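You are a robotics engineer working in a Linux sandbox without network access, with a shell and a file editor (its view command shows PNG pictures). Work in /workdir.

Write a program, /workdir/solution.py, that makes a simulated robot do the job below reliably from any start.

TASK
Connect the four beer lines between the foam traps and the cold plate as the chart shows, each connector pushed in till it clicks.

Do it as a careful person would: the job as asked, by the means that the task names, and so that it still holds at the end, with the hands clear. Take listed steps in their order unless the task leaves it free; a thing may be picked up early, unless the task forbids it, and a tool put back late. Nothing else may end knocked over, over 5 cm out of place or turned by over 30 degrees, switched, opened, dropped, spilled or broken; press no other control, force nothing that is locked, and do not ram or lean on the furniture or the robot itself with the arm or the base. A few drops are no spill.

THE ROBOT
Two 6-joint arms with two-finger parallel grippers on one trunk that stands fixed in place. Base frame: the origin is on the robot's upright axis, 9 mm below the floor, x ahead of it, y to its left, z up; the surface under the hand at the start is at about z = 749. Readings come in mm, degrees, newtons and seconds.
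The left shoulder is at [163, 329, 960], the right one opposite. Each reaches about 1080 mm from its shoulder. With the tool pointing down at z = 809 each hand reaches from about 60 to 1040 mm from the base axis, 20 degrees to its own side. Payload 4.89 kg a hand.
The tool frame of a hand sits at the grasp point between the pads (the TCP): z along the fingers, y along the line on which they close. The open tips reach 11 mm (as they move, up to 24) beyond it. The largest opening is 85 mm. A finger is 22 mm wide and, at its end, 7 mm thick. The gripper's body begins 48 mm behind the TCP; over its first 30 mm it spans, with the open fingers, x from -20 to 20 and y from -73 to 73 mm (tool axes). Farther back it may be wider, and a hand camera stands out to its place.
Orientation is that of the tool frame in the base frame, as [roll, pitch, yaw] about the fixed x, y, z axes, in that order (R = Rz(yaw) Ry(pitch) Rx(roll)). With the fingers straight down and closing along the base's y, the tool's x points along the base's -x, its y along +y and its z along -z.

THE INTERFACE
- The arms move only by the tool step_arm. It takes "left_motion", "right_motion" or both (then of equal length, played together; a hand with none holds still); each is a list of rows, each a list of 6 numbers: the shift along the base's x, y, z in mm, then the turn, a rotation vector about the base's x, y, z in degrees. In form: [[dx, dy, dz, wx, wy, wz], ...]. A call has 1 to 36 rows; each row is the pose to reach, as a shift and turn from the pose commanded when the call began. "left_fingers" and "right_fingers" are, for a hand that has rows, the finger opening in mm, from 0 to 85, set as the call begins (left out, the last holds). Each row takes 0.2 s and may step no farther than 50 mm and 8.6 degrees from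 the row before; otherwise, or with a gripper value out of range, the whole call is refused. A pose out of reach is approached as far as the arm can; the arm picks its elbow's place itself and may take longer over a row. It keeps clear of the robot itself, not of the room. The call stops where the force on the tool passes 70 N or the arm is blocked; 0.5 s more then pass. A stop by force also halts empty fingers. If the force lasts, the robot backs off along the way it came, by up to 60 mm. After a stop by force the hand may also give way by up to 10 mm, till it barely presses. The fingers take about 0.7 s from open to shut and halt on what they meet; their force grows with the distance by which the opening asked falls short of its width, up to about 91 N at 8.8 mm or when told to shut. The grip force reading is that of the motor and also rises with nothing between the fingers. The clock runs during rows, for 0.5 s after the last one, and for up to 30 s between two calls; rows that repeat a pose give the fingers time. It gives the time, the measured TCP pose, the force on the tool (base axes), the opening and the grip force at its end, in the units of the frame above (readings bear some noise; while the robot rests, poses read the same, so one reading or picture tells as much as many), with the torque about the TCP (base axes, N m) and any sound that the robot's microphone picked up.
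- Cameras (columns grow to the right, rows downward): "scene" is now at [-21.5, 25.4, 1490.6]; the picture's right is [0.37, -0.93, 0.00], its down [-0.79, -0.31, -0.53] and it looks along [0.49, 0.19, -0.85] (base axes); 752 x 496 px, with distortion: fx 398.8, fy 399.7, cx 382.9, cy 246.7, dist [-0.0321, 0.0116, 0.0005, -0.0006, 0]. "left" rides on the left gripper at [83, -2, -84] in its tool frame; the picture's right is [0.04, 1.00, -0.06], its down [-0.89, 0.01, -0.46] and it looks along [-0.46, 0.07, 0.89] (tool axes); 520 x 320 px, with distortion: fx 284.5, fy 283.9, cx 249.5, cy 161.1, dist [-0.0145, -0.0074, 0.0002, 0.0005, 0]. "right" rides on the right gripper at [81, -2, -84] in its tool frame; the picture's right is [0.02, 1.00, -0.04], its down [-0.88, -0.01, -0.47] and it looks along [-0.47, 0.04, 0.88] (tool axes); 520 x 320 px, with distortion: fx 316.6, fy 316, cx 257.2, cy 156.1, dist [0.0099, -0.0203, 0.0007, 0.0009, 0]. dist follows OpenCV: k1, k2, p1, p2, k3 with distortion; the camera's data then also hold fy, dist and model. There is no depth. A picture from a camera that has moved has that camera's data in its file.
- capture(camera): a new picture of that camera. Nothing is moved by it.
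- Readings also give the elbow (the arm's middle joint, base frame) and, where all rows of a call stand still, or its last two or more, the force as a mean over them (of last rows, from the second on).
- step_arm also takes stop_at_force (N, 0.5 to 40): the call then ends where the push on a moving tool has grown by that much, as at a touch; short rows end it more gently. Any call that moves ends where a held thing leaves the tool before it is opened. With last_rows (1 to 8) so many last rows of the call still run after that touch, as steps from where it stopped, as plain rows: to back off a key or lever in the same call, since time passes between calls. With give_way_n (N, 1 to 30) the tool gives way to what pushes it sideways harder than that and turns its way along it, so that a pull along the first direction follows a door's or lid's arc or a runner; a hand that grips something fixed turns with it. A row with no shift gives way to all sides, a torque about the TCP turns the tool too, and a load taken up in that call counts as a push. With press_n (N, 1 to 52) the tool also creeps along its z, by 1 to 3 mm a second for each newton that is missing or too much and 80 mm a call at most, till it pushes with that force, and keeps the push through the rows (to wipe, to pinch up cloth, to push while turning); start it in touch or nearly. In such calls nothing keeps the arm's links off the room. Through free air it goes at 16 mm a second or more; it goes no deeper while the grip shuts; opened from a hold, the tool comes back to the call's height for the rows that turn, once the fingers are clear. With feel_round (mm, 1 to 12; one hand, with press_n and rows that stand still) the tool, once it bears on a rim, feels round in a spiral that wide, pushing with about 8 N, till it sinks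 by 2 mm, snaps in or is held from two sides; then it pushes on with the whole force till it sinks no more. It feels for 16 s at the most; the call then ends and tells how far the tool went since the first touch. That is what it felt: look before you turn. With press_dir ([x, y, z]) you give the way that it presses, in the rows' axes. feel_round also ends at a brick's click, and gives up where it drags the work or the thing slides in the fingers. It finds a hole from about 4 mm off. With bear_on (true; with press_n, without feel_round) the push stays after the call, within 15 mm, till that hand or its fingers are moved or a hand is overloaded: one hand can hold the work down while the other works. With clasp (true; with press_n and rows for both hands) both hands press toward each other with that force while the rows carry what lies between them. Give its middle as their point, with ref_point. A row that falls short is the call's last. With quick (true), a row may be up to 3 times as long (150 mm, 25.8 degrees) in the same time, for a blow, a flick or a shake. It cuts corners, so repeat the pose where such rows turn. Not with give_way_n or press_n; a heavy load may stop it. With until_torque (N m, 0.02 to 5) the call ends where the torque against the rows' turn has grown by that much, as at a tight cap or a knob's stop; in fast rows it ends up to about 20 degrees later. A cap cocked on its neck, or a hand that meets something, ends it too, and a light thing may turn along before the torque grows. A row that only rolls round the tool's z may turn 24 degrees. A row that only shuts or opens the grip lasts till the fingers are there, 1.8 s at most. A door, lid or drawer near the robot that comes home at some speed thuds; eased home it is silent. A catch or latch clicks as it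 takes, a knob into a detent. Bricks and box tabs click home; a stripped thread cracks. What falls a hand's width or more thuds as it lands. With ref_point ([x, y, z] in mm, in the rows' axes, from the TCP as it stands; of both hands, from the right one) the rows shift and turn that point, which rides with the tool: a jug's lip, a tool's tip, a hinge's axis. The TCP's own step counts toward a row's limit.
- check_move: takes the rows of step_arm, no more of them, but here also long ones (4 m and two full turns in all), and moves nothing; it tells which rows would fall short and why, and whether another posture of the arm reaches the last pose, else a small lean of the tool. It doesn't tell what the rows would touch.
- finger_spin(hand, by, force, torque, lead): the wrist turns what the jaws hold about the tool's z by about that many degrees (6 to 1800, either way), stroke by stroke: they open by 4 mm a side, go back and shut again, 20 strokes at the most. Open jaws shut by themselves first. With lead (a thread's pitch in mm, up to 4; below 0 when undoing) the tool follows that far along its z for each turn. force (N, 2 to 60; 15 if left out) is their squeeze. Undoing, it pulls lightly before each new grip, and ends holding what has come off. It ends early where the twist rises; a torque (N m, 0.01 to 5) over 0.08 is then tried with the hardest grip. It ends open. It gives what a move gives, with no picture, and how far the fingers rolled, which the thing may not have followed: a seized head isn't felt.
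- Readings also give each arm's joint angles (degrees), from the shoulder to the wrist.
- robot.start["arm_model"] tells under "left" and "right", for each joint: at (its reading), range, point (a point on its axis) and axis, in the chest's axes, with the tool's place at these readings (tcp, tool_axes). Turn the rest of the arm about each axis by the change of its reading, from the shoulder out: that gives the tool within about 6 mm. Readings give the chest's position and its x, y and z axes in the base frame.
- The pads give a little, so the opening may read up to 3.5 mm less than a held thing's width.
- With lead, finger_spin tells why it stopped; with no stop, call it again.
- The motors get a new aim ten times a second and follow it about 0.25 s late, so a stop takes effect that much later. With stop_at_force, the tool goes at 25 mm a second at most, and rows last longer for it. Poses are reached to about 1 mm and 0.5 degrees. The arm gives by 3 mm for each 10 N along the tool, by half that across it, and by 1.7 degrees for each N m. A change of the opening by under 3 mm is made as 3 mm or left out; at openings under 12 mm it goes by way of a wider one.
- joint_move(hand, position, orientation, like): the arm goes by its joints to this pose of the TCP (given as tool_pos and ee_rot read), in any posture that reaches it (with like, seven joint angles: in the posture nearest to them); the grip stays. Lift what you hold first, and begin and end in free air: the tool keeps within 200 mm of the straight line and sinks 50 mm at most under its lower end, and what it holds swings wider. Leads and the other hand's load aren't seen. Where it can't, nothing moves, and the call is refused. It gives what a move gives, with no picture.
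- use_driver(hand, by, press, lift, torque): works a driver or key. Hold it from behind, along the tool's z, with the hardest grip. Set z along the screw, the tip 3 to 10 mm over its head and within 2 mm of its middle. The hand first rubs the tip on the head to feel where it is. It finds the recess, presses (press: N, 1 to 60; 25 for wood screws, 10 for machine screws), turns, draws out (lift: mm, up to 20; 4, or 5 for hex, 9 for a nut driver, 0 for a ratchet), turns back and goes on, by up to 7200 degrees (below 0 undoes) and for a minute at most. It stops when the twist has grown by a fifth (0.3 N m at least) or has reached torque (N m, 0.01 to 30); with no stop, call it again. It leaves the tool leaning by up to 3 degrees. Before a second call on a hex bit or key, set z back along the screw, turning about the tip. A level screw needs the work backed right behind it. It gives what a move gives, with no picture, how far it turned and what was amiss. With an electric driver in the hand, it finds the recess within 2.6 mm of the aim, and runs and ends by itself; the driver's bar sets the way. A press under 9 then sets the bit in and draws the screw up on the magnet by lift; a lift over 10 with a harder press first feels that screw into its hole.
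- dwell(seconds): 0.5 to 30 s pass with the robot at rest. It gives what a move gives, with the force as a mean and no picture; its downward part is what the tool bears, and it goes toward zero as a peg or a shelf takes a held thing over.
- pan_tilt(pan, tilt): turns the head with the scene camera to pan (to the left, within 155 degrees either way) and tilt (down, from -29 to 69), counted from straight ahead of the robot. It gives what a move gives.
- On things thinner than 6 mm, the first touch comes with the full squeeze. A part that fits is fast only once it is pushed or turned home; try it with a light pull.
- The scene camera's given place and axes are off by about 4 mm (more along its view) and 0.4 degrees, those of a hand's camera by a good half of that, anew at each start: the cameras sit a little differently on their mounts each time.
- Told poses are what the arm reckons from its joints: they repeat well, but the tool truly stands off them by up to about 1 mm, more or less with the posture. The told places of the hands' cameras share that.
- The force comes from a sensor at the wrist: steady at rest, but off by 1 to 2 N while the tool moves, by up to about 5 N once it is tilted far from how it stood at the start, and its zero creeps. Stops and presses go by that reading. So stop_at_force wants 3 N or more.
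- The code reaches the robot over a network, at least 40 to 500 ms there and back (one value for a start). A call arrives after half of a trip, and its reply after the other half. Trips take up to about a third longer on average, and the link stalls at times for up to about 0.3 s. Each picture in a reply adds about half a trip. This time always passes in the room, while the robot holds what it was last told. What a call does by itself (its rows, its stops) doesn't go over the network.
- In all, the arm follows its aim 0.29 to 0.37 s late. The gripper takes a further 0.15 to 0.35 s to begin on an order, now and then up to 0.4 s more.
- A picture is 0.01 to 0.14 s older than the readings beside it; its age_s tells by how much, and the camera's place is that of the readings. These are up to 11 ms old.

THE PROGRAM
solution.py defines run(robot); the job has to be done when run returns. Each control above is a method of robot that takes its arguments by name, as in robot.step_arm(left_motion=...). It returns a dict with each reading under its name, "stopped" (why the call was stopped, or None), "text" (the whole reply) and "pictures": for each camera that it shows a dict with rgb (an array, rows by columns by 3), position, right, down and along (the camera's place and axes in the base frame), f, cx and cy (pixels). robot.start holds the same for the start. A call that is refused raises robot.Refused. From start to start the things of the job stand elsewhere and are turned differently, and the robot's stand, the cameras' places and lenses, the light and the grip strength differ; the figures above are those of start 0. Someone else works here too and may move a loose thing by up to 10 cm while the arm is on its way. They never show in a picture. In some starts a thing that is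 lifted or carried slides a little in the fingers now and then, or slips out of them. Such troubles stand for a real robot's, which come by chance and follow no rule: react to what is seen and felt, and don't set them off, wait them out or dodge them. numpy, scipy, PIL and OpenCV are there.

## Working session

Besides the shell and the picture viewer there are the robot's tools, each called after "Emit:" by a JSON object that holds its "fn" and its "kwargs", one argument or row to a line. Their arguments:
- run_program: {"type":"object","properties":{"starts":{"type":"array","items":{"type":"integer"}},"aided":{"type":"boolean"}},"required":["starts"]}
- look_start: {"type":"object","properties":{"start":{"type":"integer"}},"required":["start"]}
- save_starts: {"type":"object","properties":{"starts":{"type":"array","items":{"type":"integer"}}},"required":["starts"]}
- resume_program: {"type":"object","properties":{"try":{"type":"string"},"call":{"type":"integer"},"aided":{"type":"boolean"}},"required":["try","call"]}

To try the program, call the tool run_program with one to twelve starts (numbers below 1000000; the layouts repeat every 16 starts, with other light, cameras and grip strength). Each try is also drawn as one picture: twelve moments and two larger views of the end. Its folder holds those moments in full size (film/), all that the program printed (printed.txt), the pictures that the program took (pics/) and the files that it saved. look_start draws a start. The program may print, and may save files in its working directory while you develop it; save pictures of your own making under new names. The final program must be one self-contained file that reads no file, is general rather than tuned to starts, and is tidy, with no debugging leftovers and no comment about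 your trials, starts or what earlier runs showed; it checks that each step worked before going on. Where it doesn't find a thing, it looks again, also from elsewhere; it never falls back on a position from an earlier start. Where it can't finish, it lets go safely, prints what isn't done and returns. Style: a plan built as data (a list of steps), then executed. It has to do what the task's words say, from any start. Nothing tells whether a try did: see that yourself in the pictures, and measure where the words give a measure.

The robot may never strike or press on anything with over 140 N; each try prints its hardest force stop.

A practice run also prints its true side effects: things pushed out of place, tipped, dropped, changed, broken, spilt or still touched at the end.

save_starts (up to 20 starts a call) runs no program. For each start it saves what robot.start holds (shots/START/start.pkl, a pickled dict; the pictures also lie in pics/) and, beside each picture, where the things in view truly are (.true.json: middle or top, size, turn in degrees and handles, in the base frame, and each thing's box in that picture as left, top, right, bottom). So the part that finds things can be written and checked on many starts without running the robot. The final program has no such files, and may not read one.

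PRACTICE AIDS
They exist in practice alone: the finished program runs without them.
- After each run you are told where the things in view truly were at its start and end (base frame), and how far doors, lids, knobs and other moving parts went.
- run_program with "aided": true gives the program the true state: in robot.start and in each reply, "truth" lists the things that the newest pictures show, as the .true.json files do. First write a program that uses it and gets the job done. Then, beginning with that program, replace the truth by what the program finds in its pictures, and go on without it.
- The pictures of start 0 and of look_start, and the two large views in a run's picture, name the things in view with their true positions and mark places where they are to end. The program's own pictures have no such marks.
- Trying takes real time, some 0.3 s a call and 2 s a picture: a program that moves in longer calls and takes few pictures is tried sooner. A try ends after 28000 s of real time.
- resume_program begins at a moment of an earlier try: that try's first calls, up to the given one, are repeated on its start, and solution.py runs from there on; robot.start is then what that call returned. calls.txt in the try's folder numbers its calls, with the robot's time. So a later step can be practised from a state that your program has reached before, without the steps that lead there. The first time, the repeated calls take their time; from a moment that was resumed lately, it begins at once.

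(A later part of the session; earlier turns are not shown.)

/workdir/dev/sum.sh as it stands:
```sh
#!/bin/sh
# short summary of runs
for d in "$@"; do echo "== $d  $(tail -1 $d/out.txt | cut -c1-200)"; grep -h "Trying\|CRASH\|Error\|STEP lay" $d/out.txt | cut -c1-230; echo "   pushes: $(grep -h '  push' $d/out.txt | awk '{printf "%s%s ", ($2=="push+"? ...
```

Emit:
{"fn": "run_program", "kwargs": {
  "starts": [0,1,2,4,8,13],
  "aided": true
}}

```text
start 0: the program ran to its end; ended at 441 s after 298 calls; force stops 0; side effects: none; picture: runs/012_start0/film.png
truly, at the start (base frame, mm): red beer line middle [408.0, 241.0, 753.0]; red connector middle [379.0, 485.0, 757.0], turned -173.0 degrees; red connector middle [425.0, -5.0, 757.0], turned 179.0 degrees; yellow beer line middle [277.0, 203.0, 753.0]; yellow connector middle [287.0, 446.0, 757.0], turned -16.0 degrees; yellow connector middle [281.0, -43.0, 757.0], turned 178.0 degrees; blue beer line middle [459.0, 282.0, 753.0]; blue connector middle [464.0, 528.0, 757.0], turned 175.0 degrees; blue connector middle [485.0, 39.0, 757.0], turned -33.0 degrees; white beer line middle [329.0, 306.0, 753.0]; white connector middle [333.0, 552.0, 757.0], turned 180.0 degrees; white connector middle [325.0, 60.0, 757.0], turned -4.0 degrees; whisky box middle [460.0, -118.0, 766.0], turned -91.0 degrees; shortbread box middle [536.0, -122.0, 766.0], turned -87.0 degrees; whisky box middle [384.0, -131.0, 766.0], turned -87.0 degrees; tweed purse middle [660.0, -105.0, 762.0]
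truly, at the end (base frame, mm): red beer line middle [399.0, 180.0, 756.0]; red connector middle [271.0, 373.0, 758.0], turned 102.0 degrees; red connector middle [438.0, -53.0, 757.0], turned 174.0 degrees; yellow beer line middle [271.0, 203.0, 753.0]; yellow connector middle [268.0, 444.0, 757.0], turned 164.0 degrees; yellow connector middle [281.0, -43.0, 757.0], turned -3.0 degrees; blue beer line middle [390.0, 273.0, 758.0]; blue connector middle [403.0, 517.0, 757.0], turned -3.0 degrees; blue connector middle [366.0, 28.0, 757.0], turned 174.0 degrees; white beer line middle [370.0, 202.0, 766.0]; white connector middle [488.0, 312.0, 788.0], turned 130.0 degrees; white connector middle [492.0, 102.0, 789.0], turned 52.0 degrees; whisky box middle [460.0, -118.0, 766.0], turned -91.0 degrees; whisky box middle [384.0, -131.0, 766.0], turned -87.0 degrees; shortbread box middle [536.0, -122.0, 766.0], turned -87.0 degrees; whisky box middle [318.0, -151.0, 766.0], turned -83.0 degrees
truly, parts that move: brown carton left bottom flap turns from 90 (shut) to 0 (open) degrees: 0 at the start, 0 to 0 on the way, 0 at the end; brown carton front bottom flap turns from 90 (shut) to 0 (open) degrees: 0 at the start, 0 to 0 on the way, 0 at the end

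start 1: the program ran to its end; ended at 231 s after 213 calls; force stops 0; side effects: gift shortbread was pushed out of place; picture: runs/012_start1/film.png
truly, at the start (base frame, mm): red beer line middle [363.0, 247.0, 743.0]; red connector middle [357.0, 492.0, 747.0], turned 174.0 degrees; red connector middle [353.0, 1.0, 747.0], turned 175.0 degrees; yellow beer line middle [248.0, 215.0, 743.0]; yellow connector middle [225.0, -31.0, 747.0], turned -10.0 degrees; blue beer line middle [416.0, 172.0, 743.0]; blue connector middle [435.0, 418.0, 747.0], turned 173.0 degrees; blue connector middle [424.0, -73.0, 747.0], turned -11.0 degrees; white beer line middle [285.0, 231.0, 743.0]; white connector middle [274.0, 476.0, 747.0], turned -176.0 degrees; white connector middle [301.0, -15.0, 747.0], turned 3.0 degrees; line chart middle [746.0, 101.0, 880.0], turned -90.0 degrees; shortbread box middle [492.0, -184.0, 758.0], turned -87.0 degrees; tweed purse middle [597.0, -196.0, 752.0]; whisky box middle [412.0, -185.0, 758.0], turned -90.0 degrees; whisky box middle [342.0, -186.0, 758.0], turned -87.0 degrees
truly, at the end (base frame, mm): red beer line middle [355.0, 340.0, 743.0]; red connector middle [370.0, 583.0, 747.0], turned 168.0 degrees; red connector middle [354.0, 97.0, 747.0], turned -166.0 degrees; yellow beer line middle [248.0, 215.0, 743.0]; yellow connector middle [257.0, 461.0, 747.0], turned -178.0 degrees; yellow connector middle [225.0, -31.0, 747.0], turned -10.0 degrees; blue beer line middle [371.0, 17.0, 744.0]; blue connector middle [349.0, 256.0, 748.0], turned 10.0 degrees; blue connector middle [470.0, -203.0, 747.0], turned -160.0 degrees; white beer line middle [285.0, 231.0, 743.0]; white connector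 middle [274.0, 476.0, 747.0], turned -176.0 degrees; white connector middle [301.0, -15.0, 747.0], turned 3.0 degrees; whisky box middle [342.0, -186.0, 758.0], turned -87.0 degrees; whisky box middle [408.0, -186.0, 758.0], turned -90.0 degrees; whisky box middle [272.0, -188.0, 758.0], turned -89.0 degrees; shortbread box middle [501.0, -188.0, 765.0], turned -90.0 degrees
truly, parts that move: brown carton left top flap turns from 90 (shut) to 0 (open) degrees: 0 at the start, 0 to 0 on the way, 0 at the end

start 2: the program ran to its end; ended at 173 s after 146 calls; force stops 0; side effects: none; picture: runs/012_start2/film.png
truly, at the start (base frame, mm): red beer line middle [770.0, 136.0, 744.0]; red connector middle [884.0, 353.0, 745.0], turned 148.0 degrees; red connector middle [647.0, -76.0, 745.0], turned -31.0 degrees; yellow beer line middle [631.0, 121.0, 741.0]; yellow connector middle [675.0, 361.0, 745.0], turned 163.0 degrees; yellow connector middle [567.0, -116.0, 745.0], turned -22.0 degrees; blue beer line middle [759.0, 128.0, 743.0]; blue connector middle [821.0, 364.0, 744.0], turned -7.0 degrees; blue connector middle [700.0, -108.0, 745.0], turned 169.0 degrees; white beer line middle [665.0, 29.0, 741.0]; white connector middle [757.0, 256.0, 745.0], turned 150.0 degrees; white connector middle [615.0, -208.0, 745.0], turned -14.0 degrees; whisky box middle [544.0, -293.0, 755.0], turned -105.0 degrees; whisky box middle [612.0, -296.0, 755.0], turned -102.0 degrees; whisky box middle [680.0, -312.0, 755.0], turned -105.0 degrees; shortbread box middle [750.0, -358.0, 756.0], turned -105.0 degrees
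truly, at the end (base frame, mm): red beer line middle [770.0, 136.0, 744.0]; red connector middle [884.0, 353.0, 745.0], turned 148.0 degrees; red connector middle [647.0, -76.0, 745.0], turned -31.0 degrees; yellow beer line middle [703.0, 112.0, 756.0]; yellow connector middle [846.0, 202.0, 775.0], turned 97.0 degrees; yellow connector middle [798.0, -4.0, 775.0], turned 66.0 degrees; blue beer line middle [759.0, 128.0, 743.0]; blue connector middle [821.0, 364.0, 744.0], turned -7.0 degrees; blue connector middle [700.0, -108.0, 745.0], turned 169.0 degrees; white beer line middle [639.0, 26.0, 741.0]; white connector middle [700.0, 262.0, 745.0], turned 158.0 degrees; white connector middle [614.0, -213.0, 745.0], turned 170.0 degrees; whisky box middle [612.0, -296.0, 755.0], turned -102.0 degrees; whisky box middle [680.0, -312.0, 755.0], turned -105.0 degrees; whisky box middle [544.0, -293.0, 755.0], turned -105.0 degrees; shortbread box middle [750.0, -358.0, 756.0], turned -105.0 degrees

start 4: the program ran to its end; ended at 560 s after 378 calls; force stops 0; side effects: none; picture: runs/012_start4/film.png
truly, at the start (base frame, mm): 
truly, at the end (base frame, mm):

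start 8: the program ran to its end; ended at 128 s after 179 calls; force stops 0; side effects: none; picture: runs/012_start8/film.png
truly, at the start (base frame, mm): red beer line middle [424.0, 174.0, 736.0]; red connector middle [413.0, 418.0, 739.0], turned 0.0 degrees; red connector middle [426.0, -52.0, 742.0], turned 8.0 degrees; yellow beer line middle [323.0, 260.0, 735.0]; yellow connector middle [310.0, 503.0, 739.0], turned 171.0 degrees; yellow connector middle [395.0, 29.0, 739.0], turned 17.0 degrees; blue beer line middle [368.0, 179.0, 737.0]; blue connector middle [344.0, 415.0, 739.0], turned 18.0 degrees; blue connector middle [306.0, -55.0, 739.0], turned 151.0 degrees; white beer line middle [249.0, 174.0, 735.0]; white connector middle [236.0, -70.0, 739.0], turned -6.0 degrees; line chart middle [686.0, 168.0, 873.0], turned -90.0 degrees; whisky box middle [399.0, -200.0, 749.0], turned -90.0 degrees; whisky box middle [329.0, -201.0, 749.0], turned -87.0 degrees
truly, at the end (base frame, mm): red beer line middle [424.0, 174.0, 736.0]; red connector middle [413.0, 418.0, 739.0], turned 0.0 degrees; red connector middle [426.0, -52.0, 742.0], turned 8.0 degrees; yellow beer line middle [324.0, 260.0, 735.0]; yellow connector middle [310.0, 503.0, 739.0], turned 171.0 degrees; yellow connector middle [395.0, 29.0, 739.0], turned 5.0 degrees; blue beer line middle [359.0, 57.0, 738.0]; blue connector middle [360.0, 293.0, 739.0], turned -167.0 degrees; blue connector middle [289.0, -176.0, 739.0], turned -22.0 degrees; white beer line middle [249.0, 174.0, 735.0]; white connector middle [255.0, 419.0, 739.0], turned -178.0 degrees; white connector middle [236.0, -70.0, 739.0], turned -6.0 degrees; whisky box middle [329.0, -201.0, 749.0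], turned -87.0 degrees; whisky box middle [399.0, -200.0, 749.0], turned -90.0 degrees; whisky box middle [259.0, -203.0, 749.0], turned -89.0 degrees; shortbread box middle [479.0, -250.0, 750.0], turned -91.0 degrees
truly, parts that move: brown carton left top flap turns from 90 (shut) to 0 (open) degrees: 0 at the start, 0 to 0 on the way, 0 at the end

start 13: the program ran to its end; ended at 436 s after 303 calls; force stops 0; side effects: none; picture: runs/012_start13/film.png
truly, at the start (base frame, mm): red beer line middle [772.0, 125.0, 740.0]; red connector middle [864.0, 352.0, 739.0], turned 137.0 degrees; red connector middle [685.0, -104.0, 739.0], turned 147.0 degrees; yellow beer line middle [659.0, 103.0, 735.0]; yellow connector middle [745.0, 331.0, 739.0], turned 161.0 degrees; yellow connector middle [552.0, -118.0, 739.0], turned -31.0 degrees; blue beer line middle [790.0, 45.0, 735.0]; blue connector middle [917.0, 249.0, 739.0], turned 158.0 degrees; blue connector middle [640.0, -148.0, 739.0], turned -36.0 degrees; white beer line middle [721.0, 34.0, 736.0]; white connector middle [848.0, 244.0, 739.0], turned 140.0 degrees; white connector middle [603.0, -184.0, 739.0], turned -27.0 degrees; whisky box middle [597.0, -295.0, 749.0], turned -122.0 degrees; whisky box middle [537.0, -259.0, 749.0], turned -119.0 degrees; shortbread box middle [665.0, -336.0, 748.0], turned -119.0 degrees; whisky box middle [477.0, -223.0, 749.0], turned -121.0 degrees
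truly, at the end (base frame, mm): red beer line middle [762.0, 103.0, 755.0]; red connector middle [936.0, 189.0, 771.0], turned -126.0 degrees; red connector middle [777.0, -76.0, 771.0], turned -120.0 degrees; yellow beer line middle [748.0, 79.0, 756.0]; yellow connector middle [911.0, 146.0, 770.0], turned 126.0 degrees; yellow connector middle [802.0, -34.0, 771.0], turned -13.0 degrees; blue beer line middle [717.0, 23.0, 748.0]; blue connector middle [885.0, 103.0, 771.0], turned -120.0 degrees; blue connector middle [725.0, -162.0, 770.0], turned -116.0 degrees; white beer line middle [699.0, 29.0, 750.0]; white connector middle [859.0, 61.0, 771.0], turned 65.0 degrees; white connector middle [751.0, -120.0, 771.0], turned 57.0 degrees; whisky box middle [537.0, -259.0, 749.0], turned -119.0 degrees; whisky box middle [597.0, -295.0, 749.0], turned -122.0 degrees; whisky box middle [477.0, -223.0, 749.0], turned -121.0 degrees; shortbread box middle [665.0, -336.0, 748.0], turned -119.0 degrees
```

```bash
cd /workdir; dev/sum.sh runs/012*; grep -h -A12 CRASH runs/012*/out.txt | tail -30
```

```text
== runs/012_start0  [298] Stopped: could not connect the lines: there were too many tries. Not connected: the red line's connector for ALE, the red line's connector for socket 2, the yellow line's connector for PALE, the
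[63] Trying again: could not take the blue line's connector for socket 4: it is not there
[71] Trying again: could not take the red line's connector for ALE: it is not there
[83] STEP lay the blue line's connector for socket 4 in the clear
[101] Trying again: could not take the blue line's connector for PORTER: the fingers stand 29 mm apart, 6 mm above their place
[113] STEP lay the blue line's connector for PORTER in the clear
[135] Trying again: could not take the white line's connector for socket 3: it is not there
[160] Trying again: could not take the blue line's connector for socket 4: it is not there
[181] STEP lay the red line's connector for ALE in the clear
[195] Trying again: could not take the red line's connector for ALE: it is not there
[211] Trying again: could not take the blue line's connector for socket 4: it is not there
[232] STEP lay the white line's connector for socket 3 in the clear
   pushes: - +- +- +S - +- +S 
== runs/012_start1  [213] Stopped: could not connect the lines: there were too many tries. Not connected: the red line's connector for ALE, the red line's connector for socket 2, the yellow line's connector for PALE, the
[67] STEP lay the red line's connector for socket 2 in the clear
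[81] Trying again: could not take the blue line's connector for PORTER: it is not there
[93] STEP lay the blue line's connector for PORTER in the clear
[111] Trying again: could not take the blue line's connector for socket 4: the fingers stand 21 mm apart, 10 mm above their place
[131] Trying again: could not take the blue line's connector for socket 4: the fingers stand 22 mm apart, 9 mm above their place
[153] Trying again: could not take the white line's connector for CIDER: the right hand finds no free way
[163] Trying again: could not take the white line's connector for CIDER: the right hand finds no free way
[173] Trying again: could not take the white line's connector for CIDER: the right hand finds no free way
[183] Trying again: could not take the white line's connector for CIDER: the right hand finds no free way
[193] Trying again: could not take the white line's connector for CIDER: the right hand finds no free way
[203] Trying again: could not take the white line's connector for CIDER: the right hand finds no free way
[213] Trying again: could not take the white line's connector for CIDER: the right hand finds no free way
   pushes: 
== runs/012_start13  [303] All four lines are connected as the chart shows.
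[115] STEP lay the blue line's connector for socket 4 in the clear
[182] Trying again: could not take the white line's connector for CIDER: it is not there
   pushes: S S S S - +- +- +- +- +- S S S S 
== runs/012_start2  [146] Stopped: could not connect the lines: there were too many tries. Not connected: the red line's connector for ALE, the red line's connector for socket 2, the blue line's connector for PORTER, the
[117] STEP lay the white line's connector for CIDER in the clear
[128] Trying again: could not take the red line's connector for ALE: the left hand finds no free way
[130] Trying again: could not take the red line's connector for ALE: the left hand finds no free way
[132] Trying again: could not take the red line's connector for ALE: the left hand finds no free way
[134] Trying again: could not take the red line's connector for ALE: the left hand finds no free way
[136] Trying again: could not take the red line's connector for ALE: the left hand finds no free way
[138] Trying again: could not take the red line's connector for ALE: the left hand finds no free way
[140] Trying again: could not take the red line's connector for ALE: the left hand finds no free way
[142] Trying again: could not take the red line's connector for ALE: the left hand finds no free way
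[144] Trying again: could not take the red line's connector for ALE: the left hand finds no free way
[146] Trying again: could not take the red line's connector for ALE: the left hand finds no free way
   pushes: S S 
== runs/012_start4  [378] Stopped: could not connect the lines: there were too many tries. Not connected: the red line's connector for ALE, the red line's connector for socket 2, the yellow line's connector for PALE, the
[71] Trying again: could not take the blue line's connector for socket 4: it is not there
[92] STEP lay the white line's connector for socket 3 in the clear
[164] Trying again: could not take the red line's connector for socket 2: it is not there
[189] Trying again: could not take the blue line's connector for socket 4: it is not there
[216] Trying again: could not take the yellow line's connector for socket 1: it is not there
[241] Trying again: could not take the red line's connector for socket 2: it is not there
[269] Trying again: could not take the yellow line's connector for socket 1: it is not there
[297] Trying again: could not take the red line's connector for socket 2: there is no room for the fingers
[322] Trying again: could not take the yellow line's connector for socket 1: it is not there
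[347] Trying again: could not take the red line's connector for socket 2: it is not there
[372] Trying again: could not take the yellow line's connector for socket 1: it is not there
   pushes: S S 
== runs/012_start8  [179] Stopped: could not connect the lines: there were too many tries. Not connected: the red line's connector for ALE, the red line's connector for socket 2, the yellow line's connector for PALE, the
[68] Trying again: could not take the blue line's connector for socket 4: it is not there
[89] Trying again: could not take the yellow line's connector for PALE: the right hand finds no free way
[98] Trying again: could not take the yellow line's connector for PALE: the right hand finds no free way
[107] Trying again: could not take the yellow line's connector for PALE: the right hand finds no free way
[116] Trying again: could not take the yellow line's connector for PALE: the right hand finds no free way
[125] Trying again: could not take the yellow line's connector for PALE: the right hand finds no free way
[134] Trying again: could not take the yellow line's connector for PALE: the right hand finds no free way
[143] Trying again: could not take the yellow line's connector for PALE: the right hand finds no free way
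[152] Trying again: could not take the yellow line's connector for PALE: the right hand finds no free way
[161] Trying again: could not take the yellow line's connector for PALE: the right hand finds no free way
[170] Trying again: could not take the yellow line's connector for PALE: the right hand finds no free way
[179] Trying again: could not take the yellow line's connector for PALE: the right hand finds no free way
   pushes: 
```

```bash
cd /workdir && ls && ls runs | tail -20 && wc -l src/*.py && cat src/10_head.py src/40_table.py
```

```text
build.sh
dev
pics
runs
shots
solution.py
src
start0
002_start8
003_start0
004_start0
005_start0
006_start0
009_start13
009_start8
009_start9
010_start3
011_start3
012_start0
012_start1
012_start13
012_start2
012_start4
012_start8
  137 src/10_head.py
  129 src/20_sockets.py
  104 src/30_shapes.py
  200 src/40_table.py
   70 src/45_chart.py
  144 src/50_arms.py
  223 src/60_grips.py
  474 src/70_job.py
 1481 total
"""Connect the four beer lines between the foam traps and the cold plate as the chart shows.

The left hand serves the foam traps and the right hand the cold plate. The robot finds the two
rows of sockets, calibrates each hand camera on them and reads the chart. Then, line by line, it
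takes one connector in each hand, carries the line over and pushes each connector in until it
clicks. Lengths are in mm, angles in degrees and forces in newtons, all in the base frame.
"""
import functools
import itertools
from dataclasses import dataclass, field, replace

import cv2
import numpy as np
from scipy import ndimage
from scipy.optimize import least_squares
from scipy.spatial import cKDTree
from scipy.spatial.transform import Rotation

HANDS = ("left", "right")
OTHER = {"left": "right", "right": "left"}
SIDE = {"left": 1, "right": -1}
SOCKET_NAMES = {"left": ("ALE", "PALE", "PORTER", "CIDER"),
                "right": ("socket 1", "socket 2", "socket 3", "socket 4")}
COLOURS = ("red", "yellow", "blue", "white")
UP = np.array([0.0, 0.0, 1.0])

# Rough sizes of the things; places, heights and the sockets' spacing are measured at each start.
TABLE_GUESS = 742.0
SOCKET_HEIGHT, SOCKET_PITCH, SOCKET_RADIUS = 40.0, 50.0, 11.5
BLOCK_HALF_WIDTH, BLOCK_DEPTH, BLOCK_HEIGHT = 111.0, 95.0, 78.0
TRAP_SETBACK, TRAP_HALF_WIDTH, TRAP_HEIGHT = 8.0, 95.0, 150.0
PIN_LENGTH, BARREL_LENGTH, BARREL_RADIUS, FERRULE_LENGTH = 13.7, 29.4, 7.8, 7.8
TUBE_RADIUS, TUBE_LENGTH, TUBE_STEP = 3.5, 470.0, 8.0
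CHART_SETBACK = 260.0
# The table in front of the blocks, counted from between their faces: (inward, left) of two
# corners. A wall stands along its left edge.
WORK_AREA = (-262.0, -400.0), (70.0, 376.0)


class Trouble(Exception):
    """A step did not work; the message says what was seen or felt."""


# ------------------------------------------------------------------------------------ geometry

def unit(v):
    v = np.asarray(v, float)
    return v / np.linalg.norm(v, axis=-1, keepdims=True)


def ahead(heading):
    """The level unit vector with this heading."""
    angle = np.radians(np.asarray(heading, float))
    return np.stack([np.cos(angle), np.sin(angle), 0.0 * angle], -1)


def heading_of(v):
    return float(np.degrees(np.arctan2(v[1], v[0])))


def wrap(angle):
    return (angle + 180.0) % 360.0 - 180.0


def turn(vector):
    """The matrix of a rotation vector in degrees."""
    return Rotation.from_rotvec(vector, degrees=True).as_matrix()


def turn_between(first, second):
    """The rotation vector, in degrees about the base axes, that takes one frame to another."""
    return Rotation.from_matrix(second @ first.T).as_rotvec(degrees=True)


def tool_axes(heading, lean, roll=0.0):
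    """Fingers down, tips leaning toward the heading, camera behind; roll moves the wrist right."""
    tilt = Rotation.from_euler("ZXY", [heading, roll, -lean], degrees=True).as_matrix()
    return tilt @ np.diag([-1.0, 1.0, -1.0])


class View:
    """A picture with its camera. A correction is a shift and a turn in the camera's own axes."""

    def __init__(self, picture, correction=np.zeros(6)):
        self.picture = picture
        self.rgb = np.asarray(picture["rgb"], np.float32)
        u, _, vt = np.linalg.svd(np.array([picture[k] for k in ("right", "down", "along")]).T)
        self.told = np.array(picture["position"], float), u @ vt
        self.focal = np.array([picture["f"], picture.get("fy", picture["f"])])
        self.centre = np.array([picture["cx"], picture["cy"]])
        self.dist = np.array(picture.get("dist", np.zeros(5)), float)
        self.correct(correction)

    def correct(self, correction):
        position, axes = self.told
        self.position = position + axes @ correction[:3]
        self.axes = axes @ turn(correction[3:])

    def project(self, points):
        """Pixels of points; those behind the camera or far outside its field get -1000."""
        q = (np.asarray(points, float) - self.position) @ self.axes
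        depth = np.maximum(q[..., 2], 1e-3)
        x, y = np.clip(q[..., 0] / depth, -9, 9), np.clip(q[..., 1] / depth, -9, 9)
        k1, k2, p1, p2, k3 = self.dist
        r = x * x + y * y
        gain = 1 + r * (k1 + r * (k2 + r * k3))
        bent = np.stack([x * gain + 2 * p1 * x * y + p2 * (r + 2 * x * x),
                         y * gain + 2 * p2 * x * y + p1 * (r + 2 * y * y)], -1)
        return np.where((r < 3)[..., None], bent * self.focal + self.centre, -1000.0)

    def rays(self, pixels):
        pixels = np.asarray(pixels, float)
        matrix = np.array([[self.focal[0], 0, self.centre[0]], [0, self.focal[1], self.centre[1]],
                           [0, 0, 1]])
        flat = cv2.undistortPoints(pixels.reshape(-1, 1, 2), matrix, self.dist).reshape(-1, 2)
        rays = unit(np.c_[flat, np.ones(len(flat))] @ self.axes.T)
        return rays.reshape(pixels.shape[:-1] + (3,))

    def on_plane(self, pixels, point, normal=UP):
        rays = self.rays(pixels)
        return self.position + rays * ((point - self.position) @ normal / (rays @ normal))[..., None]

    def sees(self, points, border=1.0):
        pixels = self.project(points)
        size = np.array(self.rgb.shape[1::-1]) - 1
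        return np.all((pixels >= border) & (pixels <= size - border), axis=-1)

    def sample(self, image, points):
        """Values of a one-channel image of this view at the pixels of the points."""
        pixels = self.project(points)
        return ndimage.map_coordinates(image, [pixels[..., 1], pixels[..., 0]], order=1,
                                       mode="nearest")

    def log_grey(self, blur):
        return np.log(cv2.GaussianBlur(self.rgb.mean(2), (0, 0), blur) + 6.0)


# --------------------------------------------------------------------------- lines on the table

def ramp(values, low, high):
    return np.clip((values - low) / (high - low), 0.0, 1.0)


def peaks(score, least, apart):
    """The cells where a map is highest within some distance, the highest first."""
    tops = (score == ndimage.maximum_filter(score, 5)) & (score > least)
    found = []
    for cell in np.argwhere(tops)[np.argsort(-score[tops])[:200]]:
        if all(np.linalg.norm(cell - other) > apart for other in found):
            found.append(cell)
    return [tuple(cell) for cell in found]


def chroma(rgb):
    """Red and blue against green, as log ratios."""
    logs = np.log(rgb + 6.0)
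    return logs[..., ::2] - logs[..., 1:2]


def strong_colours(tint, slack=0.0):
    """How surely a chroma, counted from that of the background, is red, yellow or blue."""
    redder, bluer = tint[..., 0], tint[..., 1]
    hue, depth = np.degrees(np.arctan2(bluer, redder)), np.hypot(redder, bluer)
    return {"red": ramp(depth, 0.3, 0.65) * ramp(abs(hue) - slack, 38, 26),
            "yellow": ramp(depth, 0.15, 0.45) * ramp(abs(hue + 72) - slack, 32, 22),
            "blue": ramp(depth, 0.22, 0.5) * ramp(abs(hue - 105) - slack, 35, 24)}


@dataclass
class Piece:
    """A barrel or a bit of tube on the table; heading is toward the line's end."""
    colour: str
    centre: np.ndarray
    heading: float
    score: float
    radius: float = BARREL_RADIUS

    def point(self, along, across=0.0):
        along, across = (np.asarray(a, float)[..., None] for a in (along, across))
        return self.centre + along * ahead(self.heading) + across * ahead(self.heading + 90)


class TopView:
    """Pictures redrawn from above: for each cell, the lines' colours and whether it is bare."""

    def __init__(self, frame, low, high, cell):
        low, high = np.maximum(low, WORK_AREA[0]), np.minimum(high, WORK_AREA[1])
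        self.frame, self.low, self.cell = frame, low, cell
        self.x, self.y = np.meshgrid(*(np.arange(a, b, cell) for a, b in zip(low, high)),
                                     indexing="ij")
        self.points = frame.point(self.x, self.y, BARREL_RADIUS)
        self.paint = {colour: np.zeros(self.x.shape, np.float32) for colour in COLOURS}
        self.clutter = np.ones(self.x.shape, np.float32)
        self.seen = np.zeros(self.x.shape, np.float32)
        self.steepness = np.zeros(self.x.shape, np.float32)

    def add(self, view, hiding, table_chroma=None):
        """Draw in a view, less what the convex shapes hide. Gives the table's chroma in it."""
        hidden = np.zeros(view.rgb.shape[:2], np.uint8)
        for shape in hiding:
            pixels = view.project(shape)
            pixels = pixels[pixels[:, 0] > -999].astype(np.int32)
            if len(pixels) > 2:
                cv2.fillConvexPoly(hidden, cv2.convexHull(pixels), 1)
        hidden = cv2.dilate(hidden, np.ones((3, 3))).astype(np.float32)
        seen = view.sees(self.points) & (view.sample(hidden, self.points) < 0.5)
        if seen.sum() < 100:
            return table_chroma
        smooth = cv2.GaussianBlur(view.rgb, (0, 0), 0.8)
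        rgb = np.dstack([view.sample(smooth[..., k], self.points) for k in range(3)])
        if table_chroma is None:
            middle = seen & (abs(self.x + 130) < 110) & (abs(self.y) < 280)
            table_chroma = np.median(chroma(rgb)[middle if middle.sum() > 100 else seen], axis=0)
        tint = chroma(rgb) - table_chroma
        paint = strong_colours(tint)
        # Deep shade has the hue of the yellow line, but is not brighter than what lies round it.
        shade = (tint[..., 1] < 0) * (tint[..., 0] > -0.1) * (rgb[..., 0] < np.median(rgb[seen, 0]))
        paint["yellow"] *= ramp(self.brighter(rgb[..., 0], seen), 0.08, 0.35)
        pale = self.brighter(rgb[..., 1:].mean(2), seen) + 0.6 * tint.sum(2).clip(None, 0.25)
        paint["white"] = (ramp(pale, 0.2, 0.42) * ramp(tint.sum(2), 0.0, 0.12)
                          * ramp(sum(paint.values()), 0.7, 0.2))
        odd = ramp(np.linalg.norm(tint, axis=2), 0.3, 0.55) * ~shade
        clutter = np.maximum(odd, sum(paint.values()))
        steepness = seen * unit(view.position - self.points)[..., 2]
        better = steepness > self.steepness
        for old, new in [(self.clutter, clutter), (self.seen, seen), (self.steepness, steepness)]:
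            old[better] = new[better]
        for colour in COLOURS:
            self.paint[colour][better] = paint[colour][better]
        return table_chroma

    def brighter(self, channel, seen):
        """The log ratio of a channel to its surroundings."""
        nearest = ndimage.distance_transform_edt(~seen, return_distances=False, return_indices=True)
        light = np.log(channel + 6.0)[tuple(nearest)]
        return light - cv2.medianBlur((45 * light).astype(np.uint8), int(52 / self.cell) | 1) / 45.0

    def at(self, image, points, outside=0.0):
        index = (self.frame.local(points)[..., :2] - self.low) / self.cell
        return ndimage.map_coordinates(image, np.moveaxis(index, -1, 0), order=1, cval=outside)

    def stencil(self, heading, patches):
        """A filter that adds up weighted means over (along, across, weight) rectangles."""
        steps = np.arange(-int(52 / self.cell), int(52 / self.cell) + 1) * self.cell
        x, y = np.meshgrid(steps, steps, indexing="ij")
        c, s, _ = ahead(heading - self.frame.heading)
        kernel = np.zeros(x.shape, np.float32)
        for along, across, weight in patches:
            patch = np.ones(x.shape)
            for value, (low, high) in ((c * x + s * y, along), (c * y - s * x, across)):
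                patch *= ramp(np.minimum(value - low, high - value), -self.cell / 2, self.cell / 2)
            kernel += weight * patch / patch.sum()
        return kernel

    def connectors(self, colour):
        """Barrels, the clearest first: wider than the tube behind them, with none of it ahead."""
        patches = [((-14, 14), (-4, 4), 0.3), ((16, 24), (-8, 8), -0.3), ((24, 44), (-9, 9), -0.7),
                   ((-46, -26), (-4, 4), 0.45)]
        for along, (inner, outer), weight in [((-14, 14), (4, 7.5), 0.45),
                                              ((-15, 15), (9.5, 15), -0.6),
                                              ((-26, -17), (6, 13), -0.25)]:
            patches += [(along, (inner, outer), weight), (along, (-outer, -inner), weight)]
        headings = np.arange(0, 360, 10)
        scores = np.array([cv2.filter2D(self.paint[colour], -1, self.stencil(heading, patches),
                                        borderType=cv2.BORDER_CONSTANT) for heading in headings])
        best, way = scores.max(0), headings[scores.argmax(0)]
        found = [self.centred(Piece(colour, self.points[cell], way[cell], best[cell]))
                 for cell in peaks(best, 1.0, 45 / self.cell)]
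        return [piece for piece in found if self.width(piece) > 11.5]

    def centred(self, piece):
        """The barrel, moved and turned onto the middle of its colour."""
        along, across = np.meshgrid(np.arange(-21, 21.1), np.arange(-10.5, 11))
        for _ in range(6):
            paint = self.at(self.paint[piece.colour], piece.point(along, across)) + 1e-6
            rear, front = (np.average(across, weights=paint * (abs(along - a) < 6)) for a in (-7, 7))
            forward = np.average(along, weights=paint * (abs(across) > 4))
            piece = replace(piece, centre=piece.point(forward, (rear + front) / 2),
                            heading=piece.heading + 0.5 * np.degrees((front - rear) / 14))
        return piece

    def width(self, piece):
        along, across = np.meshgrid(np.arange(-10, 10.1), np.arange(-13, 13.1))
        return np.median(self.at(self.paint[piece.colour], piece.point(along, across)).sum(0))

    def follow(self, connector):
        """Bits of the tube, one to a step, from a connector back along its line."""
        fine, coarse = (cv2.GaussianBlur(self.paint[connector.colour], (0, 0), blur / self.cell)
                        for blur in (3.0, 12.0))
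        ridge = fine * ramp(coarse, 0.55, 0.42)
        bends = np.array([-28, -16, -7, 0, 7, 16, 28])
        places = connector.point(-BARREL_LENGTH / 2 - FERRULE_LENGTH, np.arange(-15, 16, 3))[:, None]
        headings = np.full((len(places), 1), connector.heading, float)
        gains = np.zeros(len(places))
        for _ in range(int(TUBE_LENGTH / TUBE_STEP)):
            parent = np.repeat(np.arange(len(gains)), len(bends))
            bend = np.tile(bends, len(gains))
            heading = headings[parent, -1] + bend
            place = places[parent, -1] - TUBE_STEP * ahead(heading)
            gain = gains[parent] + self.at(ridge, place) - (bend / 45) ** 2
            gain -= (np.linalg.norm(places[parent] - place[:, None], axis=2) < 0.8 * TUBE_STEP).any(1)
            order = np.argsort(-gain)
            _, first = np.unique(np.c_[place / 3, heading / 10][order].round(), axis=0,
                                 return_index=True)
            keep = order[np.sort(first)[:80]]
            places = np.concatenate([places[parent[keep]], place[keep, None]], axis=1)
            headings, gains = np.c_[headings[parent[keep]], heading[keep]], gain[keep]
        scores = self.at(ridge, places[0])
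        last = np.argmax(np.cumsum(scores - 0.25))
        smooth = ndimage.gaussian_filter1d(headings[0], 1.0)
        return [Piece(connector.colour, places[0, k] - (BARREL_RADIUS - TUBE_RADIUS) * UP, smooth[k],
                      scores[k], TUBE_RADIUS) for k in range(2, last)]

    def tube_near(self, piece):
        """The bit of tube that lies about where this one was seen, or None."""
        along, across = np.meshgrid(np.arange(-12, 12.1, 2), np.arange(-4, 4.1))
        weights, best = np.exp(-(across / 3) ** 2), None
        for shift, swing in itertools.product(np.arange(-10, 10.1, 0.5), range(-24, 25, 4)):
            moved = replace(piece, centre=piece.point(0, shift), heading=piece.heading + swing)
            paint = self.at(self.paint[piece.colour], moved.point(along, across))
            moved.score = np.average(paint, weights=weights)
            if moved.score > (best.score if best else 0.5):
                best = moved
        return best

    def others(self, colour):
        """The map of all that is not bare table, less the line of this colour."""
        own = cv2.dilate(self.paint[colour], np.ones((int(5 / self.cell) | 1,) * 2))
        rest = sum(self.paint[name] for name in COLOURS if name != colour)
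        return np.maximum(self.clutter - 2 * own, rest).clip(0, 1)

    def bulky(self, clutter):
        """What is wider than a tube in a map of clutter."""
        disc = cv2.getStructuringElement(cv2.MORPH_ELLIPSE, (int(13 / self.cell) | 1,) * 2)
        return cv2.morphologyEx(clutter, cv2.MORPH_OPEN, disc)
```

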